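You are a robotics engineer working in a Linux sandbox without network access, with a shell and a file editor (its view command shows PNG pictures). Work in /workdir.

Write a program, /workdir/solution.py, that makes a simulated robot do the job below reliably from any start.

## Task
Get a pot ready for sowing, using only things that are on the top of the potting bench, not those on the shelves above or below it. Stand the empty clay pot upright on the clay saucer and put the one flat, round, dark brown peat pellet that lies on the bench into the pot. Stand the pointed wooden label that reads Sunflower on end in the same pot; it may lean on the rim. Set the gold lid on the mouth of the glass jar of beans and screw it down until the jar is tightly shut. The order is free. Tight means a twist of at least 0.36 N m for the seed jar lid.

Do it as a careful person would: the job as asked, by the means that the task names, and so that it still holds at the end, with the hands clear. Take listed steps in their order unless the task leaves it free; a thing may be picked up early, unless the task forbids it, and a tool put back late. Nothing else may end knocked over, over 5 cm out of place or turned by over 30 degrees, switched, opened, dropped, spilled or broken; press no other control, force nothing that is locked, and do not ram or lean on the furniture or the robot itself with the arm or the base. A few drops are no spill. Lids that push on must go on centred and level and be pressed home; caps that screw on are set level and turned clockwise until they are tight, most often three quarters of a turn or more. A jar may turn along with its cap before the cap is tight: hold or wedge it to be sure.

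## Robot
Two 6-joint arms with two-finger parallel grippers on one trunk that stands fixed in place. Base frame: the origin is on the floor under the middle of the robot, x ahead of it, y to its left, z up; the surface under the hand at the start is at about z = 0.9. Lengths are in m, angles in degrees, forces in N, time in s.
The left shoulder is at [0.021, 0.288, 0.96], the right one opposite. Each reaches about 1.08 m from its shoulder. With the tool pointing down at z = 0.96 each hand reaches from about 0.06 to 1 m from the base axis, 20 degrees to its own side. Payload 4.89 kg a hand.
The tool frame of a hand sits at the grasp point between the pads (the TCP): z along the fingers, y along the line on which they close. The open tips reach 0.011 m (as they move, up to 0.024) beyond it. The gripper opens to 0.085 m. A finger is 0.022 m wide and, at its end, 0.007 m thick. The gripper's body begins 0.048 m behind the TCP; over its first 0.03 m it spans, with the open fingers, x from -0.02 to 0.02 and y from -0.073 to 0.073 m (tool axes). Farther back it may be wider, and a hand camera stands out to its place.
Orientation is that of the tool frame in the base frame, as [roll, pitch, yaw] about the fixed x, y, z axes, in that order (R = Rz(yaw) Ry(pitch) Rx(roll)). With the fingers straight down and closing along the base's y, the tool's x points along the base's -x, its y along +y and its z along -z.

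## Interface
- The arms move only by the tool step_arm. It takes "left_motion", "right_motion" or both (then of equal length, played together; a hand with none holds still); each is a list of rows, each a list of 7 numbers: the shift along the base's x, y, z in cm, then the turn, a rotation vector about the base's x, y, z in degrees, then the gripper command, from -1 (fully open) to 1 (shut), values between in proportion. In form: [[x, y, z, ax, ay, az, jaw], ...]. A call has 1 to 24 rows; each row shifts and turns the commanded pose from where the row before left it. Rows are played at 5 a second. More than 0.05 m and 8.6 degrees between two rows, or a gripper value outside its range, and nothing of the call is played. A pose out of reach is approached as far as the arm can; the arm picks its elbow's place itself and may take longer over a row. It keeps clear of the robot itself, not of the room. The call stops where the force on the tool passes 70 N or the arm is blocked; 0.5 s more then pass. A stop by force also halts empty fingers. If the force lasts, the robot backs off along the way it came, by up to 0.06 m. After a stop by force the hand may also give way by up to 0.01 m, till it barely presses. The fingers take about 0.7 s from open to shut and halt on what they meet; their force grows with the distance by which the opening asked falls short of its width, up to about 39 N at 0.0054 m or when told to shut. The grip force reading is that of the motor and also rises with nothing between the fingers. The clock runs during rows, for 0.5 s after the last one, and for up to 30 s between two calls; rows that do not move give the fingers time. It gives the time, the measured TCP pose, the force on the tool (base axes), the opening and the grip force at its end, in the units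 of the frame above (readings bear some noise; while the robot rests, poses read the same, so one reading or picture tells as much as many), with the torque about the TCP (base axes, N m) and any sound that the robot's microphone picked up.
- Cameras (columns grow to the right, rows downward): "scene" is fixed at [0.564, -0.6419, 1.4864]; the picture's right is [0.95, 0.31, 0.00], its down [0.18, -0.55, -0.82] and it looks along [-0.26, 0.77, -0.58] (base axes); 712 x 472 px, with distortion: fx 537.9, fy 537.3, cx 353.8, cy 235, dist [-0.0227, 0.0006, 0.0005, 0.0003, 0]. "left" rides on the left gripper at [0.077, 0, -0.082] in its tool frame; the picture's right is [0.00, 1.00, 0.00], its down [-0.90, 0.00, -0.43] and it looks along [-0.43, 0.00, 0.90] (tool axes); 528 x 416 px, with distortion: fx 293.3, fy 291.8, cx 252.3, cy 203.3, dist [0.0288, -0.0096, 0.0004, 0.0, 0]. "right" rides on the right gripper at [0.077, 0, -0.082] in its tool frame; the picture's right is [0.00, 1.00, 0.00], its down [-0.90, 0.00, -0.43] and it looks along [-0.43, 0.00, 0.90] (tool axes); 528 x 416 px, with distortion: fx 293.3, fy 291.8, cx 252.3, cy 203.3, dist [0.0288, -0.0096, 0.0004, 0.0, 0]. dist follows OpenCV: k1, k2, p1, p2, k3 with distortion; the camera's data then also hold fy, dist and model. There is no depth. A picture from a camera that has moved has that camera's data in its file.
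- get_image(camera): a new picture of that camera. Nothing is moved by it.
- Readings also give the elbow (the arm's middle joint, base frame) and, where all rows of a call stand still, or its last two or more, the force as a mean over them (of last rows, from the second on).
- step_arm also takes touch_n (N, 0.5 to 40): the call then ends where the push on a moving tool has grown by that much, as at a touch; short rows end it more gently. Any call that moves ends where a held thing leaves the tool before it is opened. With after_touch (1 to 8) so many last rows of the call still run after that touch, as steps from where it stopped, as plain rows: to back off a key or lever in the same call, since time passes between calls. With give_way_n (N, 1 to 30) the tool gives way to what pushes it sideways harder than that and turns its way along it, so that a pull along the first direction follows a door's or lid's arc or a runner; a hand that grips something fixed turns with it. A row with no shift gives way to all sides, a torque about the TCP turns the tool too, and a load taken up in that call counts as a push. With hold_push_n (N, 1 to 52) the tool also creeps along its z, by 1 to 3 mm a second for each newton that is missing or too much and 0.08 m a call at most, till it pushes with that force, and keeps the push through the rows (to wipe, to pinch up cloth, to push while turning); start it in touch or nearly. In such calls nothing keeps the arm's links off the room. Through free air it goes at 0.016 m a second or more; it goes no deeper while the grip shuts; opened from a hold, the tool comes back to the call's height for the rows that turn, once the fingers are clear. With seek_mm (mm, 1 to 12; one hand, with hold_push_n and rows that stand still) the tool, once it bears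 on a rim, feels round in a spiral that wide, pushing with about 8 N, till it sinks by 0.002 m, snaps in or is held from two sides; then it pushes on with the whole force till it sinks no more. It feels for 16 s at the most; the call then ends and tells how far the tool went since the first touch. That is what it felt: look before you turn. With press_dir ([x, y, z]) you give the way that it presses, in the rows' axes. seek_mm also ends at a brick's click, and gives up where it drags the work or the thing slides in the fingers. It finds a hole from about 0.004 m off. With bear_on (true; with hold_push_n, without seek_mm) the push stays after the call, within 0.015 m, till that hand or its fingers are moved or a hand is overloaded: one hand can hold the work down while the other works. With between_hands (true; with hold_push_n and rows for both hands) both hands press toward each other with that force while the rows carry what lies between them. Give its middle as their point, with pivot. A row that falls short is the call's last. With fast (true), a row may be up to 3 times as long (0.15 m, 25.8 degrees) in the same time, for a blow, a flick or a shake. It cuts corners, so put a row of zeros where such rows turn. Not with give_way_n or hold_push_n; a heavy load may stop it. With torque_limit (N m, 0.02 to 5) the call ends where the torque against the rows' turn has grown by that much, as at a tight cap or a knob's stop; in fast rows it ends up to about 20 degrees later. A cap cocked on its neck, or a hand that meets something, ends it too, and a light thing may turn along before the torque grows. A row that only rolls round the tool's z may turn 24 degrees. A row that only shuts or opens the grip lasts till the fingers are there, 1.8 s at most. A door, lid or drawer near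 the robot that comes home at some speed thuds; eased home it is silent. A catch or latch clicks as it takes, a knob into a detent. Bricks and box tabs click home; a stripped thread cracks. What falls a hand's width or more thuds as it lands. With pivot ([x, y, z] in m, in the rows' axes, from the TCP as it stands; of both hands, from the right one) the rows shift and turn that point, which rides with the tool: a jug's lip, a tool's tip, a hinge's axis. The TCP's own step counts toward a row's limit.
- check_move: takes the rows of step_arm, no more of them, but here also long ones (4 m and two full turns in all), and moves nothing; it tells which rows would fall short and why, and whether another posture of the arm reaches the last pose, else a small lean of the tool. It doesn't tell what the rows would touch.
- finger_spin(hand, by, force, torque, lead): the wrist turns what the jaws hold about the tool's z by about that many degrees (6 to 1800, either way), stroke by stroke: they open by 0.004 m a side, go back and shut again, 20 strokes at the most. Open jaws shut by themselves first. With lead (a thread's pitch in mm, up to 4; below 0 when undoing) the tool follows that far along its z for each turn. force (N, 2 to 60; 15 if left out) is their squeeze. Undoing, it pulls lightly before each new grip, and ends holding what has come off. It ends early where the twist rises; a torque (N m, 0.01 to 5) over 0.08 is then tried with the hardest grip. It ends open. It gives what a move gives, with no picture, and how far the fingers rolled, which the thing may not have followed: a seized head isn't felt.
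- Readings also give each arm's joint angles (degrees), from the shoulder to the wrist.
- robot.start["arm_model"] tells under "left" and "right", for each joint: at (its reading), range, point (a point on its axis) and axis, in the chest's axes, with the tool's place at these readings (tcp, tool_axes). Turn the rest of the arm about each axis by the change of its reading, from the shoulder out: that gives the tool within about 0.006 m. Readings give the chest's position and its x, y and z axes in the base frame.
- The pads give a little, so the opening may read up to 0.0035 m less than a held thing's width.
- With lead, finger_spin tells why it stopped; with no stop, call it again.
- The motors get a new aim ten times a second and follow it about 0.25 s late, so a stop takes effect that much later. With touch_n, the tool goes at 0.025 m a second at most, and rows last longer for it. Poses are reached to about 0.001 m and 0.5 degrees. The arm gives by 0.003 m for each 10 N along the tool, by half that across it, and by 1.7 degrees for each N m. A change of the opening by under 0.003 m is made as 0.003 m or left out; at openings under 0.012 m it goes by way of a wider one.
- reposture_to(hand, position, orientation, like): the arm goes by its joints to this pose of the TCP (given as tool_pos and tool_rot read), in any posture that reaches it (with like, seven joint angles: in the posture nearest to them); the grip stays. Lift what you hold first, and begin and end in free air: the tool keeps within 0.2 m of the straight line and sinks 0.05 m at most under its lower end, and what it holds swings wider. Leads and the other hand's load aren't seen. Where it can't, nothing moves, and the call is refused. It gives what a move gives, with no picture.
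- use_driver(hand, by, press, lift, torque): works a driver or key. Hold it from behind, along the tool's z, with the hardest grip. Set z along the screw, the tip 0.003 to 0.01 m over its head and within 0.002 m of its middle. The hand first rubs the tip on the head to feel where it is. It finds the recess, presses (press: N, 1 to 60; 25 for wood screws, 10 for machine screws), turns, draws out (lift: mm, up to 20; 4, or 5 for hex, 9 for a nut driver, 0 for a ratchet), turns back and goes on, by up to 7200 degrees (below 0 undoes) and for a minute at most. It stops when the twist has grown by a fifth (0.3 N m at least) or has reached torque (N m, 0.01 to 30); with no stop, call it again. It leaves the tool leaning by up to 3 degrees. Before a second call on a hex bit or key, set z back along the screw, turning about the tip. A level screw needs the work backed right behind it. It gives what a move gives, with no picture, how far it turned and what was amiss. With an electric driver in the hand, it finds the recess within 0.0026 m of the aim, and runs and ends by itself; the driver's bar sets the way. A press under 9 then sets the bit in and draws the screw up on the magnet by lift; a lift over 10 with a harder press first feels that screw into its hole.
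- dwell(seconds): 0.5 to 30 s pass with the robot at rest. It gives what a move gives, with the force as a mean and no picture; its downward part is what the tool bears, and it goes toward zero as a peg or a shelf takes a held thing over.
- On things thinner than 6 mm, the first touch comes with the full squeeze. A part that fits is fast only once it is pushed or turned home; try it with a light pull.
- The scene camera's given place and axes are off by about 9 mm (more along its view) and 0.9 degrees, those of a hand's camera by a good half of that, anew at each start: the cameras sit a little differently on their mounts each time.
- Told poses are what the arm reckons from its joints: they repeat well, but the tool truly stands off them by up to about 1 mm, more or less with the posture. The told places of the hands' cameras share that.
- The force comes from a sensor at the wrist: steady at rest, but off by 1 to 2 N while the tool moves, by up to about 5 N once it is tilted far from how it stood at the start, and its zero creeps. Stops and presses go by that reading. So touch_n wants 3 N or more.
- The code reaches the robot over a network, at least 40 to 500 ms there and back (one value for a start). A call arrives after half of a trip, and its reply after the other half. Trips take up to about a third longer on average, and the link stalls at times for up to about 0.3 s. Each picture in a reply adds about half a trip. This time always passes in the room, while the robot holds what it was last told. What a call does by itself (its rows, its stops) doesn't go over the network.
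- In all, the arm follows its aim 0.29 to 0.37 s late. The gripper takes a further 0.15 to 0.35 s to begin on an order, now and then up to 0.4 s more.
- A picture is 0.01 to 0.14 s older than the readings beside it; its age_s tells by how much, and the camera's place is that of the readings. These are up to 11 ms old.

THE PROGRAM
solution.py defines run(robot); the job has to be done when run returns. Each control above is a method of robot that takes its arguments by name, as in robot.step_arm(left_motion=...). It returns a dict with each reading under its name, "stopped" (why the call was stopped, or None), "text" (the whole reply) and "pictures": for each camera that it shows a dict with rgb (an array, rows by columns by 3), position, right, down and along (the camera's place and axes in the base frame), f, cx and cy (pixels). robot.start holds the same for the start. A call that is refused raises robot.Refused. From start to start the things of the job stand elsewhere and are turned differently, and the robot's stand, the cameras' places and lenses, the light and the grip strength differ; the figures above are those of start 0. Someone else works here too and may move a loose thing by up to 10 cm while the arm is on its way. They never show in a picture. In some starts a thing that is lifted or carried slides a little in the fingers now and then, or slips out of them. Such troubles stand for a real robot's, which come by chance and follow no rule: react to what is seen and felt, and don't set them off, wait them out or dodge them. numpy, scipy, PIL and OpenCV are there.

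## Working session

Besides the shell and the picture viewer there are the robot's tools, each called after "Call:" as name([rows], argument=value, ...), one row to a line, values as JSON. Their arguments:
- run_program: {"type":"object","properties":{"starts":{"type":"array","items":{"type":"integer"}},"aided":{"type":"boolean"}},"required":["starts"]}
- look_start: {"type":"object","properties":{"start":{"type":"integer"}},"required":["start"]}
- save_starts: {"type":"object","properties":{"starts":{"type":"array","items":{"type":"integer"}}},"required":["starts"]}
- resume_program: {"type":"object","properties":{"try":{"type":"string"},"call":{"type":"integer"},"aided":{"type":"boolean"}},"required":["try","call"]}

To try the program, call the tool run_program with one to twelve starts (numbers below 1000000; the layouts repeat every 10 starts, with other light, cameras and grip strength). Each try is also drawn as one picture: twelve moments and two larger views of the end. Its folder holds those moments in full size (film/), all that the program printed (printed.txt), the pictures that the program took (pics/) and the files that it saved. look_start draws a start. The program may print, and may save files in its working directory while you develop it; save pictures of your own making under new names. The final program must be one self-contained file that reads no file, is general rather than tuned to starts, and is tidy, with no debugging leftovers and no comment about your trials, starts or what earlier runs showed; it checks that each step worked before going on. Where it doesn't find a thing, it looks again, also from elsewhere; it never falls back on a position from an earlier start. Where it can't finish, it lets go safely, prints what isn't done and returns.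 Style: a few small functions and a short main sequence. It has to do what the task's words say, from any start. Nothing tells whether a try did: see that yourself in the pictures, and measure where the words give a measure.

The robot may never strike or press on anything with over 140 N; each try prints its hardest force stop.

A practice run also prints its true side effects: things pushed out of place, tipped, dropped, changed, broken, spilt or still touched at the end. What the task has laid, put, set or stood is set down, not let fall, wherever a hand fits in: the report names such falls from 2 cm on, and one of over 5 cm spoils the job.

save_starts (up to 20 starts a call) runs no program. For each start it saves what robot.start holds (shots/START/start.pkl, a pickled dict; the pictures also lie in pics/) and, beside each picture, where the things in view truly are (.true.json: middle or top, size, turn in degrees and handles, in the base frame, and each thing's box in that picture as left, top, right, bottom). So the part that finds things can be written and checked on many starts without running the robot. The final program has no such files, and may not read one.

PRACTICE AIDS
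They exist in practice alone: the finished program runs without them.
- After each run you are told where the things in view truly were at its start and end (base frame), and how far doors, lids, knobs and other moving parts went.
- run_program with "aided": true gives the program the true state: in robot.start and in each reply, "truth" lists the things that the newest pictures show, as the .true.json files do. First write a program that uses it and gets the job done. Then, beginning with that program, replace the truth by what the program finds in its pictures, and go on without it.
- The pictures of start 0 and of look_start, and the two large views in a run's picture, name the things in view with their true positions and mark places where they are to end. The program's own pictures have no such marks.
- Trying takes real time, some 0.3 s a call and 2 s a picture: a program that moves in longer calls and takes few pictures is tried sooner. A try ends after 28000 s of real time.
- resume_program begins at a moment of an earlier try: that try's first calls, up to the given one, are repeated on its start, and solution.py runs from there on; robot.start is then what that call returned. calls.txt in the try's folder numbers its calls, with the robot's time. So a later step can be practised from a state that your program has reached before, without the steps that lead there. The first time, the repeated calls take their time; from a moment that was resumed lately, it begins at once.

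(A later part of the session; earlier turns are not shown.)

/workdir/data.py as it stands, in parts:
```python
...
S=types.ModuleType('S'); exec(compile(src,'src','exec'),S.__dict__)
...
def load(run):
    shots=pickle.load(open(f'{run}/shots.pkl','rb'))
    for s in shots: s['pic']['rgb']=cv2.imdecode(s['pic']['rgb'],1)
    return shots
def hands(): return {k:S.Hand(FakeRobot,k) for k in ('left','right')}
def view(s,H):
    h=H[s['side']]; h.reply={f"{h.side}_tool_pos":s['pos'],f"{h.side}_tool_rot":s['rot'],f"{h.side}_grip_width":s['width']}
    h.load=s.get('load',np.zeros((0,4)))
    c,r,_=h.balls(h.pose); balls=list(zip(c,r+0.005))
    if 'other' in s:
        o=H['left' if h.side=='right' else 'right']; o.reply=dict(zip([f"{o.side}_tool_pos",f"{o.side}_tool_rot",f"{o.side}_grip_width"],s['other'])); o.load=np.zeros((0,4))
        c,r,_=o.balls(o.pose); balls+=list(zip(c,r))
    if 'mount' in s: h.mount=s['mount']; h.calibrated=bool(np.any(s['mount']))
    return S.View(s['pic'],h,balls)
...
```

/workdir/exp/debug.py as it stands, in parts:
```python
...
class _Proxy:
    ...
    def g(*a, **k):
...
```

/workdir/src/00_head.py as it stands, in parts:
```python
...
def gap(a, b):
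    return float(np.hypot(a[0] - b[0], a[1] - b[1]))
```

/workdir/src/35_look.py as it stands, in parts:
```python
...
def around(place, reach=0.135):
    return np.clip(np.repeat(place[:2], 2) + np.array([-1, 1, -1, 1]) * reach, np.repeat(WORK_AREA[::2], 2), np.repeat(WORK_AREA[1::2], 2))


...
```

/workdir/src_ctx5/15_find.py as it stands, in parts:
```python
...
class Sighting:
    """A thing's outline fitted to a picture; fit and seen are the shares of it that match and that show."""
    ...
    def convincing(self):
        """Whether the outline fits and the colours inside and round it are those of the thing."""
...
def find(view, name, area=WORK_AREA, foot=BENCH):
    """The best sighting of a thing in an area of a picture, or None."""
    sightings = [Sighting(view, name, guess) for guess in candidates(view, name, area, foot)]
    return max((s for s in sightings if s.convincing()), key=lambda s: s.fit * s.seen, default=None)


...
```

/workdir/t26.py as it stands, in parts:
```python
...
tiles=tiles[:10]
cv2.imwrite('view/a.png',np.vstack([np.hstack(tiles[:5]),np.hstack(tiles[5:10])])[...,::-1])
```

```bash
cd /workdir; cat > t32.py <<'E'
from data import *
import sys
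np.set_printoptions(precision=3,suppress=True,linewidth=200)
# every close view in which the label should have been seen but was not
tot=miss=0; ims=[]
for run in sorted(glob.glob(sys.argv[1])):
    try: shots=load(run)
    except Exception: continue
    H=hands(); view(shots[0],H); view(shots[4],H)
    for i,s in enumerate(shots):
        if not (s['tag'] or '').endswith('label') or not s['tag'].startswith(('locate','calib')) and not s['tag'].startswith('notice'): 
            if not (s['tag'] or '').startswith('calibrate') or s['side']!='right': continue
        t=s['truth'].get('label')
        if t is None or t[2]<0.89 or t[4]>5 or S.gap(t,s['pos'])>0.06: continue
        v=view(s,H); pl=np.array([t[0],t[1],0.9,t[3]+180]); tot+=1
        if S.find(v,'label',S.around(pl)) is None:
            miss+=1; g=S.Sighting(v,'label',pl); print(run[5:],i,s['tag'],'z',round(s['pos'][2],3),'fit',round(g.fit,2),'seen',round(g.seen,2),g.convincing())
            im=s['pic']['rgb'].copy(); cv2.putText(im,f"{run[-2:]}/{i}",(5,25),0,0.9,(255,255,0),2); ims.append(cv2.resize(im,None,fx=.6,fy=.6,interpolation=cv2.INTER_AREA))
print(tot,miss)
while len(ims)%4: ims.append(np.zeros_like(ims[0]))
cv2.imwrite('view/a.png',np.vstack([np.hstack(ims[i:i+4]) for i in range(0,min(len(ims),8),4)])[...,::-1])
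E
python3 t32.py 'runs/02[124]_*'
```

```text
021_start37 43 locate:label z 0.964 fit 1.0 seen 0.76 False
024_start52 47 locate:label z 0.964 fit 1.0 seen 0.78 False
024_start54 89 locate:label z 0.964 fit 0.51 seen 0.96 False
024_start55 26 calibrate: z 1.023 fit 1.0 seen 1.0 True
213 4
```

View /workdir/view/a.png

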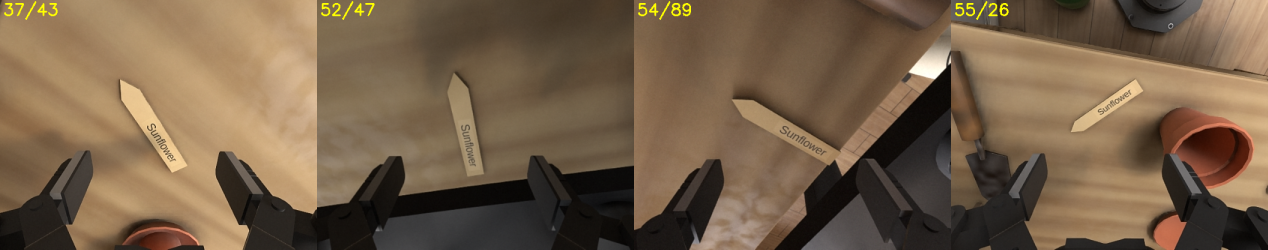

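Call:
run_program(starts=[50,53,58,60,61,62,64,65,66,67], aided=true)

```text
start 50: the program ran to its end; ended at 432 s after 347 calls; force stops 0; side effects: none; picture: runs/027_start50/film.png
truly, at the start (base frame, m): clay pot middle [0.355, -0.059, 0.937], turned -105.0 degrees; clay saucer middle [0.583, -0.063, 0.907], turned 156.0 degrees; peat pellet middle [0.458, 0.039, 0.904], turned -153.0 degrees; plant label middle [0.401, -0.202, 0.901], turned -90.0 degrees; seed jar middle [0.547, 0.082, 0.944], turned -62.0 degrees; bag sealer press arm middle [0.704, -0.55, 1.065], turned to -32.0 degrees (shut -32.0, open 0.0); garden trowel middle [0.477, -0.381, 0.913], turned -172.0 degrees; seed jar lid middle [0.45, 0.25, 0.906], turned 180.0 degrees; spider plant middle [0.789, -0.173, 0.975], turned 180.0 degrees; bag sealer middle [0.71, -0.49, 0.945], turned 180.0 degrees; seed chest sunflower drawer middle [0.522, -0.722, 1.23], slid to -0.0 (shut 0.0, open 0.125); seed chest cornflower drawer middle [0.522, -0.722, 1.158], slid to 0.0 (shut 0.0, open 0.125); seed pouch middle [0.43, -0.58, 0.901], its own corners [[0.466, -0.512, 0.9], [0.382, -0.519, 0.9], [0.393, -0.649, 0.9], [0.478, -0.641, 0.9]], 100% lying open; heat mat dial middle [0.712, 0.258, 0.94], turned to -60.0 degrees (shut -60.0, open 60.0); seed chest lettuce drawer middle [0.626, -0.722, 1.23], slid to 0.0 (shut 0.0, open 0.125); seed chest parsley drawer middle [0.626, -0.722, 1.158], slid to 0.0 (shut 0.0, open 0.125)
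truly, at the end (base frame, m): clay pot middle [0.583, -0.064, 0.942], turned -110.0 degrees; clay saucer middle [0.583, -0.063, 0.907], turned 156.0 degrees; plant label middle [0.594, -0.06, 0.959], turned 13.0 degrees; seed jar middle [0.547, 0.083, 0.944], turned -62.0 degrees; garden trowel middle [0.477, -0.381, 0.913], turned -172.0 degrees; seedling tray middle [0.46, 0.47, 0.934], turned 180.0 degrees; seed chest thyme drawer middle [0.314, -0.722, 1.158], slid to 0.0 (shut 0.0, open 0.125); seed pouch middle [0.43, -0.58, 0.901], its own corners [[0.466, -0.512, 0.9], [0.382, -0.519, 0.9], [0.393, -0.649, 0.9], [0.478, -0.641, 0.9]], 100% lying open; seed chest cosmos drawer middle [0.314, -0.722, 1.23], slid to -0.0 (shut 0.0, open 0.125); seed chest radish drawer middle [0.418, -0.722, 1.158], slid to 0.0 (shut 0.0, open 0.125); seed chest chili drawer middle [0.418, -0.722, 1.23], slid to 0.0 (shut 0.0, open 0.125); hand brush middle [0.519, -0.67, 0.939], turned 180.0 degrees; seed chest cornflower drawer middle [0.522, -0.722, 1.158], slid to 0.0 (shut 0.0, open 0.125); seed chest sunflower drawer middle [0.522, -0.722, 1.23], slid to -0.0 (shut 0.0, open 0.125); bag sealer press arm middle [0.704, -0.55, 1.065], turned to -32.0 degrees (shut -32.0, open 0.0); seed jar lid middle [0.547, 0.083, 0.985], turned 118.0 degrees
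truly, parts that move: bag sealer press arm turns from -32 (shut) to 0 (open) degrees: -32 at the start, -32 to -32 on the way, -32 at the end; seed chest sunflower drawer slides from 0 (shut) to 125 (open) mm: -0 at the start, -0 to -0 on the way, -0 at the end; seed chest cornflower drawer slides from 0 (shut) to 125 (open) mm: 0 at the start, 0 to 0 on the way, 0 at the end; heat mat dial turns from -60 (shut) to 60 (open) degrees: -60 at the start, -60 to -60 on the way, -60 at the end; seed chest lettuce drawer slides from 0 (shut) to 125 (open) mm: 0 at the start, 0 to 0 on the way, 0 at the end; seed chest parsley drawer slides from 0 (shut) to 125 (open) mm: 0 at the start, 0 to 0 on the way, 0 at the end; seed chest thyme drawer slides from 0 (shut) to 125 (open) mm: 0 at the start, 0 to 0 on the way, 0 at the end; seed chest cosmos drawer slides from 0 (shut) to 125 (open) mm: -0 at the start, -0 to -0 on the way, -0 at the end
Done.
calls 347 pics 56 real 954 cpu 33

start 53: the program ran to its end; ended at 534 s after 450 calls; force stops 0; side effects: none; picture: runs/027_start53/film.png
truly, at the start (base frame, m): clay pot middle [0.414, -0.109, 0.937], turned 147.0 degrees; clay saucer middle [0.633, -0.019, 0.907], turned -17.0 degrees; peat pellet middle [0.482, -0.212, 0.904], turned -131.0 degrees; plant label middle [0.574, -0.244, 0.901], turned -110.0 degrees; seed jar middle [0.485, 0.026, 0.944], turned -142.0 degrees; garden trowel middle [0.527, -0.381, 0.913], turned -172.0 degrees; seed jar lid middle [0.5, 0.25, 0.906], turned 180.0 degrees; bag sealer press arm middle [0.754, -0.55, 1.065], turned to -32.0 degrees (shut -32.0, open 0.0); seed pouch middle [0.48, -0.58, 0.901], its own corners [[0.516, -0.512, 0.9], [0.432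, -0.519, 0.9], [0.443, -0.649, 0.9], [0.528, -0.641, 0.9]], 100% lying open; seedling tray middle [0.51, 0.47, 0.934], turned 180.0 degrees; spider plant middle [0.839, -0.173, 0.975], turned 180.0 degrees; heat mat dial middle [0.762, 0.258, 0.94], turned to -60.0 degrees (shut -60.0, open 60.0)
truly, at the end (base frame, m): clay pot middle [0.631, -0.019, 0.942], turned 150.0 degrees; clay saucer middle [0.633, -0.019, 0.907], turned -17.0 degrees; plant label middle [0.646, -0.014, 0.962], turned 13.0 degrees; seed jar middle [0.485, 0.026, 0.944], turned -141.0 degrees; garden trowel middle [0.527, -0.381, 0.913], turned -172.0 degrees; seedling tray middle [0.51, 0.47, 0.934], turned 180.0 degrees; seed chest thyme drawer middle [0.364, -0.722, 1.158], slid to 0.0 (shut 0.0, open 0.125); seed chest cosmos drawer middle [0.364, -0.722, 1.23], slid to -0.0 (shut 0.0, open 0.125); seed pouch middle [0.48, -0.58, 0.901], its own corners [[0.516, -0.512, 0.9], [0.432, -0.519, 0.9], [0.443, -0.649, 0.9], [0.528, -0.641, 0.9]], 100% lying open; seed chest radish drawer middle [0.468, -0.722, 1.158], slid to 0.0 (shut 0.0, open 0.125); seed chest chili drawer middle [0.468, -0.722, 1.23], slid to 0.0 (shut 0.0, open 0.125); hand brush middle [0.569, -0.67, 0.939], turned 180.0 degrees; seed chest cornflower drawer middle [0.572, -0.722, 1.158], slid to 0.0 (shut 0.0, open 0.125); seed chest sunflower drawer middle [0.572, -0.722, 1.23], slid to -0.0 (shut 0.0, open 0.125); seed jar lid middle [0.485, 0.026, 0.985], turned 112.0 degrees; bag sealer press arm middle [0.754, -0.55, 1.065], turned to -32.0 degrees (shut -32.0, open 0.0)
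truly, parts that move: bag sealer press arm turns from -32 (shut) to 0 (open) degrees: -32 at the start, -32 to -32 on the way, -32 at the end; heat mat dial turns from -60 (shut) to 60 (open) degrees: -60 at the start, -60 to -60 on the way, -60 at the end; seed chest thyme drawer slides from 0 (shut) to 125 (open) mm: 0 at the start, 0 to 0 on the way, 0 at the end; seed chest cosmos drawer slides from 0 (shut) to 125 (open) mm: -0 at the start, -0 to -0 on the way, -0 at the end; seed chest radish drawer slides from 0 (shut) to 125 (open) mm: 0 at the start, 0 to 0 on the way, 0 at the end; seed chest chili drawer slides from 0 (shut) to 125 (open) mm: 0 at the start, 0 to 0 on the way, 0 at the end; seed chest cornflower drawer slides from 0 (shut) to 125 (open) mm: 0 at the start, 0 to 0 on the way, 0 at the end; seed chest sunflower drawer slides from 0 (shut) to 125 (open) mm: -0 at the start, -0 to -0 on the way, -0 at the end
Setback: stopped in row 1 (right hand): the held thing left the tool; the commanded pose is now the measured one
Done.
calls 450 pics 68 real 1161 cpu 47

start 58: the program ran to its end; ended at 568 s after 443 calls; force stops 0; side effects: none; picture: runs/027_start58/film.png
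truly, at the start (base frame, m): clay pot middle [0.44, -0.197, 0.937], turned 122.0 degrees; clay saucer middle [0.643, -0.198, 0.907], turned -9.0 degrees; peat pellet middle [0.595, -0.066, 0.904], turned -96.0 degrees; plant label middle [0.535, -0.239, 0.901], turned -82.0 degrees; seed jar middle [0.71, 0.093, 0.944], turned 107.0 degrees; garden trowel middle [0.528, -0.38, 0.913], turned -172.0 degrees; seed jar lid middle [0.5, 0.25, 0.906], turned -180.0 degrees; plant label middle [0.818, -0.221, 1.361], turned -91.0 degrees; bag sealer press arm middle [0.754, -0.55, 1.065], turned to -32.0 degrees (shut -32.0, open 0.0); peat pellet middle [0.824, 0.108, 1.364], turned -90.0 degrees; seed pouch middle [0.48, -0.58, 0.901], its own corners [[0.517, -0.512, 0.9], [0.432, -0.519, 0.9], [0.443, -0.648, 0.9], [0.528, -0.641, 0.9]], 100% lying open; plant label middle [0.847, -0.339, 1.361], turned -93.0 degrees; peat pellet middle [0.822, 0.011, 1.364], turned -92.0 degrees; peat pellet middle [0.832, 0.059, 1.364], turned -94.0 degrees; heat mat dial middle [0.762, 0.258, 0.94], turned to -60.0 degrees (shut -60.0, open 60.0); seed chest chili drawer middle [0.468, -0.721, 1.23], slid to 0.0 (shut 0.0, open 0.125)
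truly, at the end (base frame, m): clay pot middle [0.642, -0.198, 0.942], turned 130.0 degrees; clay saucer middle [0.643, -0.198, 0.907], turned -9.0 degrees; plant label middle [0.639, -0.184, 0.961], turned 99.0 degrees; seed jar middle [0.71, 0.094, 0.944], turned 107.0 degrees; garden trowel middle [0.528, -0.38, 0.913], turned -172.0 degrees; seedling tray middle [0.51, 0.47, 0.934], turned -180.0 degrees; seed chest thyme drawer middle [0.364, -0.721, 1.158], slid to 0.0 (shut 0.0, open 0.125); seed chest cosmos drawer middle [0.364, -0.721, 1.23], slid to -0.0 (shut 0.0, open 0.125); seed pouch middle [0.48, -0.58, 0.901], its own corners [[0.517, -0.512, 0.9], [0.432, -0.519, 0.9], [0.443, -0.648, 0.9], [0.528, -0.641, 0.9]], 100% lying open; seed chest radish drawer middle [0.468, -0.721, 1.158], slid to 0.0 (shut 0.0, open 0.125); seed chest lavender drawer middle [0.364, -0.721, 1.302], slid to -0.0 (shut 0.0, open 0.125); seed chest chili drawer middle [0.468, -0.721, 1.23], slid to 0.0 (shut 0.0, open 0.125); seed chest marigold drawer middle [0.468, -0.721, 1.302], slid to -0.0 (shut 0.0, open 0.125); hand brush middle [0.57, -0.67, 0.939], turned -180.0 degrees; seed chest cornflower drawer middle [0.572, -0.721, 1.158], slid to 0.0 (shut 0.0, open 0.125); seed chest sunflower drawer middle [0.572, -0.721, 1.23], slid to 0.0 (shut 0.0, open 0.125)
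truly, parts that move: bag sealer press arm turns from -32 (shut) to 0 (open) degrees: -32 at the start, -32 to -32 on the way, -32 at the end; heat mat dial turns from -60 (shut) to 60 (open) degrees: -60 at the start, -60 to -60 on the way, -60 at the end; seed chest chili drawer slides from 0 (shut) to 125 (open) mm: 0 at the start, 0 to 0 on the way, 0 at the end; seed chest thyme drawer slides from 0 (shut) to 125 (open) mm: 0 at the start, 0 to 0 on the way, 0 at the end; seed chest cosmos drawer slides from 0 (shut) to 125 (open) mm: -0 at the start, -0 to -0 on the way, -0 at the end; seed chest radish drawer slides from 0 (shut) to 125 (open) mm: 0 at the start, 0 to 0 on the way, 0 at the end; seed chest marigold drawer slides from 0 (shut) to 125 (open) mm: -0 at the start, -0 to -0 on the way, -0 at the end; seed chest cornflower drawer slides from 0 (shut) to 125 (open) mm: 0 at the start, 0 to 0 on the way, 0 at the end
Setback: stopped in row 12 (right hand): the held thing left the tool; the commanded pose is now the measured one
Done.
calls 443 pics 64 real 1186 cpu 46

start 60: the program ran to its end; ended at 516 s after 352 calls; force stops 0; side effects: none; picture: runs/027_start60/film.png
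truly, at the start (base frame, m): clay pot middle [0.355, -0.059, 0.937], turned -105.0 degrees; clay saucer middle [0.583, -0.063, 0.907], turned 156.0 degrees; peat pellet middle [0.458, 0.039, 0.904], turned -153.0 degrees; plant label middle [0.401, -0.202, 0.901], turned -90.0 degrees; seed jar middle [0.547, 0.082, 0.944], turned -62.0 degrees; seed jar lid middle [0.45, 0.25, 0.906], turned 180.0 degrees
truly, at the end (base frame, m): clay pot middle [0.581, -0.069, 0.942], turned -120.0 degrees; clay saucer middle [0.583, -0.063, 0.907], turned 156.0 degrees; plant label middle [0.592, -0.063, 0.959], turned 9.0 degrees; seed jar middle [0.546, 0.083, 0.944], turned -62.0 degrees; garden trowel middle [0.477, -0.381, 0.913], turned -172.0 degrees; seedling tray middle [0.46, 0.47, 0.934], turned 180.0 degrees; seed pouch middle [0.43, -0.58, 0.901], its own corners [[0.466, -0.512, 0.9], [0.382, -0.519, 0.9], [0.393, -0.649, 0.9], [0.478, -0.641, 0.9]], 100% lying open; seed chest radish drawer middle [0.418, -0.722, 1.158], slid to 0.0 (shut 0.0, open 0.125); hand brush middle [0.519, -0.67, 0.939], turned 180.0 degrees; seed chest cornflower drawer middle [0.522, -0.722, 1.158], slid to 0.0 (shut 0.0, open 0.125); bag sealer press arm middle [0.704, -0.55, 1.065], turned to -32.0 degrees (shut -32.0, open 0.0); seed jar lid middle [0.546, 0.083, 0.985], turned 128.0 degrees; seed chest parsley drawer middle [0.626, -0.722, 1.158], slid to 0.0 (shut 0.0, open 0.125)
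truly, parts that move: seed chest radish drawer slides from 0 (shut) to 125 (open) mm: 0 at the start, 0 to 0 on the way, 0 at the end; seed chest cornflower drawer slides from 0 (shut) to 125 (open) mm: 0 at the start, 0 to 0 on the way, 0 at the end; bag sealer press arm turns from -32 (shut) to 0 (open) degrees: -32 at the start, -32 to -32 on the way, -32 at the end; seed chest parsley drawer slides from 0 (shut) to 125 (open) mm: 0 at the start, 0 to 0 on the way, 0 at the end; heat mat dial turns from -60 (shut) to 60 (open) degrees: -60 at the start, -60 to -60 on the way, -60 at the end
Done.
calls 352 pics 56 real 1128 cpu 35

start 61: the program ran to its end; ended at 1413 s after 1861 calls; force stops 0; side effects: none; picture: runs/027_start61/film.png
truly, at the start (base frame, m): clay pot middle [0.319, -0.152, 0.937], turned -49.0 degrees; clay saucer middle [0.678, 0.051, 0.907], turned -108.0 degrees; peat pellet middle [0.601, -0.06, 0.904], turned -12.0 degrees; plant label middle [0.556, -0.304, 0.901], turned 149.0 degrees; seed jar middle [0.461, -0.095, 0.944], turned 11.0 degrees; seed jar lid middle [0.4, 0.2, 0.906], turned -180.0 degrees; peat pellet middle [0.722, -0.039, 1.364], turned -92.0 degrees; garden trowel middle [0.428, -0.43, 0.913], turned -172.0 degrees; spider plant middle [0.739, -0.223, 0.975], turned -180.0 degrees; peat pellet middle [0.724, 0.058, 1.364], turned -90.0 degrees; bag sealer press arm middle [0.654, -0.6, 1.065], turned to -32.0 degrees (shut -32.0, open 0.0); peat pellet middle [0.732, 0.009, 1.364], turned -94.0 degrees; heat mat dial middle [0.662, 0.208, 0.94], turned to -60.0 degrees (shut -60.0, open 60.0); bag sealer middle [0.66, -0.54, 0.945], turned 180.0 degrees
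truly, at the end (base frame, m): clay pot middle [0.354, -0.227, 0.937], turned -50.0 degrees; clay saucer middle [0.678, 0.051, 0.907], turned -108.0 degrees; peat pellet middle [0.601, -0.06, 0.904], turned -12.0 degrees; plant label middle [0.556, -0.304, 0.901], turned 149.0 degrees; seed jar middle [0.461, -0.095, 0.944], turned 11.0 degrees; seedling tray middle [0.41, 0.42, 0.934], turned -180.0 degrees; garden trowel middle [0.428, -0.43, 0.913], turned -172.0 degrees; seed pouch middle [0.38, -0.63, 0.901], its own corners [[0.417, -0.562, 0.9], [0.332, -0.569, 0.9], [0.343, -0.698, 0.9], [0.428, -0.691, 0.9]], 100% lying open; seed jar lid middle [0.461, -0.095, 0.985], turned -149.0 degrees; bag sealer press arm middle [0.654, -0.6, 1.065], turned to -32.0 degrees (shut -32.0, open 0.0); hand brush middle [0.47, -0.72, 0.939], turned -180.0 degrees; heat mat dial middle [0.662, 0.208, 0.94], turned to -60.0 degrees (shut -60.0, open 60.0); bag sealer middle [0.66, -0.54, 0.945], turned 180.0 degrees; heat mat middle [0.68, 0.348, 0.916], turned -90.0 degrees
truly, parts that move: bag sealer press arm turns from -32 (shut) to 0 (open) degrees: -32 at the start, -32 to -32 on the way, -32 at the end; heat mat dial turns from -60 (shut) to 60 (open) degrees: -60 at the start, -60 to -60 on the way, -60 at the end
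Setback: the saucer is not to be seen
Setback: the saucer is not to be seen
Setback: the saucer is not to be seen
Setback: the saucer is not to be seen
Setback: the saucer is not to be seen
Setback: the saucer is not to be seen
Setback: the saucer is not to be seen
Setback: the saucer is not to be seen
Not in place: label, pellet, pot.
calls 1861 pics 723 real 3611 cpu 93

start 62: the program ran to its end; ended at 402 s after 351 calls; force stops 0; side effects: none; picture: runs/027_start62/film.png
truly, at the start (base frame, m): clay pot middle [0.406, 0.022, 0.937], turned -81.0 degrees; clay saucer middle [0.649, 0.083, 0.907], turned 159.0 degrees; peat pellet middle [0.512, -0.067, 0.904], turned 32.0 degrees; plant label middle [0.394, -0.173, 0.901], turned -180.0 degrees; seed jar middle [0.359, 0.228, 0.944], turned 119.0 degrees; plant label middle [0.768, -0.171, 1.361], turned -91.0 degrees; garden trowel middle [0.478, -0.33, 0.913], turned -172.0 degrees; bag sealer press arm middle [0.704, -0.5, 1.065], turned to -32.0 degrees (shut -32.0, open 0.0); plant label middle [0.804, -0.171, 1.361], turned -87.0 degrees; plant label middle [0.836, -0.171, 1.361], turned -89.0 degrees; seed jar lid middle [0.45, 0.3, 0.906], turned 180.0 degrees; seed chest sunflower drawer middle [0.522, -0.671, 1.23], slid to -0.0 (shut 0.0, open 0.125); peat pellet middle [0.774, 0.158, 1.364], turned -90.0 degrees; plant label middle [0.87, -0.171, 1.361], turned -92.0 degrees; seed chest chili drawer middle [0.418, -0.671, 1.23], slid to 0.0 (shut 0.0, open 0.125); seed chest radish drawer middle [0.418, -0.671, 1.158], slid to 0.0 (shut 0.0, open 0.125)
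truly, at the end (base frame, m): clay pot middle [0.649, 0.084, 0.942], turned -80.0 degrees; clay saucer middle [0.649, 0.083, 0.907], turned 159.0 degrees; plant label middle [0.659, 0.089, 0.958], turned 36.0 degrees; seed jar middle [0.359, 0.228, 0.944], turned 118.0 degrees; seed jar lid middle [0.359, 0.228, 0.985], turned 130.0 degrees; seed chest thyme drawer middle [0.314, -0.671, 1.158], slid to 0.0 (shut 0.0, open 0.125); garden trowel middle [0.478, -0.33, 0.913], turned -172.0 degrees; seed chest cosmos drawer middle [0.314, -0.671, 1.23], slid to -0.0 (shut 0.0, open 0.125); seed chest radish drawer middle [0.418, -0.671, 1.158], slid to 0.0 (shut 0.0, open 0.125); seed chest chili drawer middle [0.418, -0.671, 1.23], slid to 0.0 (shut 0.0, open 0.125); seedling tray middle [0.46, 0.52, 0.934], turned 180.0 degrees; seed pouch middle [0.43, -0.53, 0.901], its own corners [[0.467, -0.462, 0.9], [0.382, -0.469, 0.9], [0.393, -0.598, 0.9], [0.478, -0.591, 0.9]], 100% lying open; seed chest cornflower drawer middle [0.522, -0.671, 1.158], slid to 0.0 (shut 0.0, open 0.125); seed chest sunflower drawer middle [0.522, -0.671, 1.23], slid to -0.0 (shut 0.0, open 0.125); hand brush middle [0.52, -0.62, 0.939], turned 180.0 degrees; bag sealer press arm middle [0.704, -0.5, 1.065], turned to -32.0 degrees (shut -32.0, open 0.0)
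truly, parts that move: bag sealer press arm turns from -32 (shut) to 0 (open) degrees: -32 at the start, -32 to -32 on the way, -32 at the end; seed chest sunflower drawer slides from 0 (shut) to 125 (open) mm: -0 at the start, -0 to -0 on the way, -0 at the end; seed chest chili drawer slides from 0 (shut) to 125 (open) mm: 0 at the start, 0 to 0 on the way, 0 at the end; seed chest radish drawer slides from 0 (shut) to 125 (open) mm: 0 at the start, 0 to 0 on the way, 0 at the end; seed chest thyme drawer slides from 0 (shut) to 125 (open) mm: 0 at the start, 0 to 0 on the way, 0 at the end; seed chest cosmos drawer slides from 0 (shut) to 125 (open) mm: -0 at the start, -0 to -0 on the way, -0 at the end; seed chest lavender drawer slides from 0 (shut) to 125 (open) mm: -0 at the start, -0 to -0 on the way, -0 at the end; heat mat dial turns from -60 (shut) to 60 (open) degrees: -60 at the start, -60 to -60 on the way, -60 at the end
Done.
calls 351 pics 59 real 938 cpu 34

start 64: the program ran to its end; ended at 573 s after 459 calls; force stops 0; side effects: none; picture: runs/027_start64/film.png
truly, at the start (base frame, m): clay pot middle [0.351, -0.097, 0.937], turned -2.0 degrees; clay saucer middle [0.596, -0.189, 0.907], turned 29.0 degrees; peat pellet middle [0.381, -0.175, 0.904], turned -76.0 degrees; plant label middle [0.376, -0.326, 0.901], turned 177.0 degrees; seed jar middle [0.519, -0.017, 0.944], turned 128.0 degrees; plant label middle [0.768, -0.271, 1.361], turned -91.0 degrees; seed jar lid middle [0.45, 0.2, 0.906], turned 180.0 degrees; garden trowel middle [0.477, -0.431, 0.913], turned -172.0 degrees; peat pellet middle [0.772, -0.04, 1.364], turned -92.0 degrees; peat pellet middle [0.774, 0.058, 1.364], turned -90.0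 degrees; bag sealer press arm middle [0.704, -0.6, 1.065], turned to -32.0 degrees (shut -32.0, open 0.0); peat pellet middle [0.782, 0.009, 1.364], turned -94.0 degrees
truly, at the end (base frame, m): clay pot middle [0.594, -0.184, 0.942], turned -21.0 degrees; clay saucer middle [0.596, -0.189, 0.907], turned 29.0 degrees; plant label middle [0.607, -0.183, 0.959], turned -12.0 degrees; seed jar middle [0.52, -0.016, 0.944], turned 131.0 degrees; seedling tray middle [0.46, 0.42, 0.934], turned 180.0 degrees; garden trowel middle [0.477, -0.431, 0.913], turned -172.0 degrees; seed pouch middle [0.43, -0.63, 0.901], its own corners [[0.466, -0.562, 0.9], [0.382, -0.569, 0.9], [0.393, -0.699, 0.9], [0.478, -0.691, 0.9]], 100% lying open; hand brush middle [0.519, -0.72, 0.939], turned 180.0 degrees
truly, parts that move: bag sealer press arm turns from -32 (shut) to 0 (open) degrees: -32 at the start, -32 to -32 on the way, -32 at the end; heat mat dial turns from -60 (shut) to 60 (open) degrees: -60 at the start, -60 to -60 on the way, -60 at the end
Setback: the pot has slid down in the fingers
Setback: stopped in row 5 (left hand): the held thing left the tool; the commanded pose is now the measured one
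Done.
calls 459 pics 80 real 1247 cpu 39

start 65: the program ran to its end; ended at 481 s after 350 calls; force stops 0; side effects: none; picture: runs/027_start65/film.png
truly, at the start (base frame, m): clay pot middle [0.394, -0.115, 0.937], turned -115.0 degrees; clay saucer middle [0.592, -0.043, 0.907], turned 3.0 degrees; peat pellet middle [0.467, 0.079, 0.904], turned -149.0 degrees; plant label middle [0.388, -0.222, 0.901], turned 136.0 degrees; seed jar middle [0.559, 0.086, 0.944], turned 109.0 degrees; seed jar lid middle [0.45, 0.25, 0.906], turned -180.0 degrees; heat mat dial middle [0.712, 0.258, 0.94], turned to -60.0 degrees (shut -60.0, open 60.0); heat mat middle [0.73, 0.398, 0.916], turned -90.0 degrees; seedling tray middle [0.46, 0.47, 0.934], turned -180.0 degrees; heat mat plug middle [0.94, 0.2, 1.1], turned -90.0 degrees; garden trowel middle [0.478, -0.38, 0.913], turned -172.0 degrees
truly, at the end (base frame, m): clay pot middle [0.59, -0.035, 0.942], turned -110.0 degrees; clay saucer middle [0.592, -0.043, 0.907], turned 3.0 degrees; plant label middle [0.601, -0.028, 0.958], turned 17.0 degrees; seed jar middle [0.558, 0.086, 0.944], turned 109.0 degrees; garden trowel middle [0.478, -0.38, 0.913], turned -172.0 degrees; seedling tray middle [0.46, 0.47, 0.934], turned -180.0 degrees; seed pouch middle [0.43, -0.58, 0.901], its own corners [[0.467, -0.512, 0.9], [0.382, -0.519, 0.9], [0.393, -0.648, 0.9], [0.478, -0.641, 0.9]], 100% lying open; hand brush middle [0.52, -0.67, 0.939], turned -180.0 degrees; seed jar lid middle [0.558, 0.086, 0.985], turned -13.0 degrees
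truly, parts that move: heat mat dial turns from -60 (shut) to 60 (open) degrees: -60 at the start, -60 to -60 on the way, -60 at the end; bag sealer press arm turns from -32 (shut) to 0 (open) degrees: -32 at the start, -32 to -32 on the way, -32 at the end
Done.
calls 350 pics 57 real 1046 cpu 34

start 66: the program ran to its end; ended at 592 s after 547 calls; force stops 0; side effects: none; picture: runs/027_start66/film.png
truly, at the start (base frame, m): clay pot middle [0.395, -0.245, 0.937], turned -134.0 degrees; clay saucer middle [0.41, 0.038, 0.907], turned 81.0 degrees; peat pellet middle [0.583, -0.199, 0.904], turned 142.0 degrees; plant label middle [0.641, -0.284, 0.901], turned 88.0 degrees; seed jar middle [0.582, 0.135, 0.944], turned 107.0 degrees; garden trowel middle [0.478, -0.38, 0.913], turned -172.0 degrees; seed jar lid middle [0.45, 0.25, 0.906], turned -180.0 degrees; plant label middle [0.768, -0.221, 1.361], turned -91.0 degrees; peat pellet middle [0.774, 0.108, 1.364], turned -90.0 degrees; bag sealer press arm middle [0.704, -0.55, 1.065], turned to -32.0 degrees (shut -32.0, open 0.0); plant label middle [0.797, -0.339, 1.361], turned -93.0 degrees; peat pellet middle [0.782, 0.059, 1.364], turned -94.0 degrees; plant label middle [0.804, -0.221, 1.361], turned -87.0 degrees; peat pellet middle [0.772, 0.011, 1.364], turned -92.0 degrees; plant label middle [0.833, -0.339, 1.361], turned -91.0 degrees; seed chest chili drawer middle [0.418, -0.721, 1.23], slid to 0.0 (shut 0.0, open 0.125)
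truly, at the end (base frame, m): clay pot middle [0.409, 0.039, 0.942], turned -120.0 degrees; clay saucer middle [0.41, 0.038, 0.907], turned 81.0 degrees; peat pellet middle [0.41, 0.04, 0.915], turned 145.0 degrees; plant label middle [0.416, 0.048, 0.958], turned 57.0 degrees; seed jar middle [0.581, 0.135, 0.944], turned 107.0 degrees; garden trowel middle [0.478, -0.38, 0.913], turned -172.0 degrees; seedling tray middle [0.46, 0.47, 0.934], turned -180.0 degrees; seed chest thyme drawer middle [0.314, -0.721, 1.158], slid to 0.0 (shut 0.0, open 0.125); seed pouch middle [0.43, -0.58, 0.901], its own corners [[0.467, -0.512, 0.9], [0.382, -0.519, 0.9], [0.393, -0.648, 0.9], [0.478, -0.641, 0.9]], 100% lying open; seed chest cosmos drawer middle [0.314, -0.721, 1.23], slid to -0.0 (shut 0.0, open 0.125); seed chest radish drawer middle [0.418, -0.721, 1.158], slid to 0.0 (shut 0.0, open 0.125); seed chest chili drawer middle [0.418, -0.721, 1.23], slid to 0.0 (shut 0.0, open 0.125); seed chest marigold drawer middle [0.418, -0.721, 1.302], slid to -0.0 (shut 0.0, open 0.125); hand brush middle [0.52, -0.67, 0.939], turned -180.0 degrees; seed chest cornflower drawer middle [0.522, -0.721, 1.158], slid to 0.0 (shut 0.0, open 0.125); seed chest sunflower drawer middle [0.522, -0.721, 1.23], slid to 0.0 (shut 0.0, open 0.125)
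truly, parts that move: bag sealer press arm turns from -32 (shut) to 0 (open) degrees: -32 at the start, -32 to -32 on the way, -32 at the end; seed chest chili drawer slides from 0 (shut) to 125 (open) mm: 0 at the start, 0 to 0 on the way, 0 at the end; seed chest thyme drawer slides from 0 (shut) to 125 (open) mm: 0 at the start, 0 to 0 on the way, 0 at the end; seed chest cosmos drawer slides from 0 (shut) to 125 (open) mm: -0 at the start, -0 to -0 on the way, -0 at the end; seed chest lavender drawer slides from 0 (shut) to 125 (open) mm: -0 at the start, -0 to -0 on the way, -0 at the end; seed chest marigold drawer slides from 0 (shut) to 125 (open) mm: -0 at the start, -0 to -0 on the way, -0 at the end; seed chest tomato drawer slides from 0 (shut) to 125 (open) mm: 0 at the start, 0 to 0 on the way, 0 at the end; heat mat dial turns from -60 (shut) to 60 (open) degrees: -60 at the start, -60 to -60 on the way, -60 at the end
Setback: the label is not in the hand
Setback: the label was not found
Done.
calls 547 pics 97 real 1233 cpu 76

start 67: the program ran to its end; ended at 419 s after 369 calls; force stops 0; side effects: none; picture: runs/027_start67/film.png
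truly, at the start (base frame, m): clay pot middle [0.485, 0.014, 0.937], turned 160.0 degrees; clay saucer middle [0.62, -0.03, 0.907], turned 180.0 degrees; peat pellet middle [0.385, -0.2, 0.904], turned -119.0 degrees; plant label middle [0.494, -0.152, 0.901], turned 71.0 degrees; seed jar middle [0.652, 0.165, 0.944], turned -50.0 degrees; seed jar lid middle [0.45, 0.3, 0.906], turned -180.0 degrees; garden trowel middle [0.478, -0.33, 0.913], turned -172.0 degrees; peat pellet middle [0.774, 0.158, 1.364], turned -90.0 degrees; heat mat dial middle [0.712, 0.308, 0.94], turned to -60.0 degrees (shut -60.0, open 60.0)
truly, at the end (base frame, m): clay pot middle [0.62, -0.03, 0.942], turned 160.0 degrees; clay saucer middle [0.62, -0.03, 0.907], turned 180.0 degrees; peat pellet middle [0.618, -0.029, 0.915], turned -107.0 degrees; plant label middle [0.633, -0.022, 0.962], turned 18.0 degrees; seed jar middle [0.651, 0.166, 0.944], turned -50.0 degrees; garden trowel middle [0.478, -0.33, 0.913], turned -172.0 degrees; seedling tray middle [0.46, 0.52, 0.934], turned -180.0 degrees; seed pouch middle [0.43, -0.53, 0.901], its own corners [[0.467, -0.462, 0.9], [0.382, -0.469, 0.9], [0.393, -0.598, 0.9], [0.478, -0.591, 0.9]], 100% lying open; hand brush middle [0.52, -0.62, 0.939], turned -180.0 degrees; bag sealer press arm middle [0.704, -0.5, 1.065], turned to -32.0 degrees (shut -32.0, open 0.0); seed jar lid middle [0.651, 0.166, 0.985], turned -43.0 degrees; bag sealer middle [0.71, -0.44, 0.945], turned 180.0 degrees
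truly, parts that move: heat mat dial turns from -60 (shut) to 60 (open) degrees: -60 at the start, -60 to -60 on the way, -60 at the end; bag sealer press arm turns from -32 (shut) to 0 (open) degrees: -32 at the start, -32 to -32 on the way, -32 at the end
Done.
calls 369 pics 54 real 979 cpu 37
```

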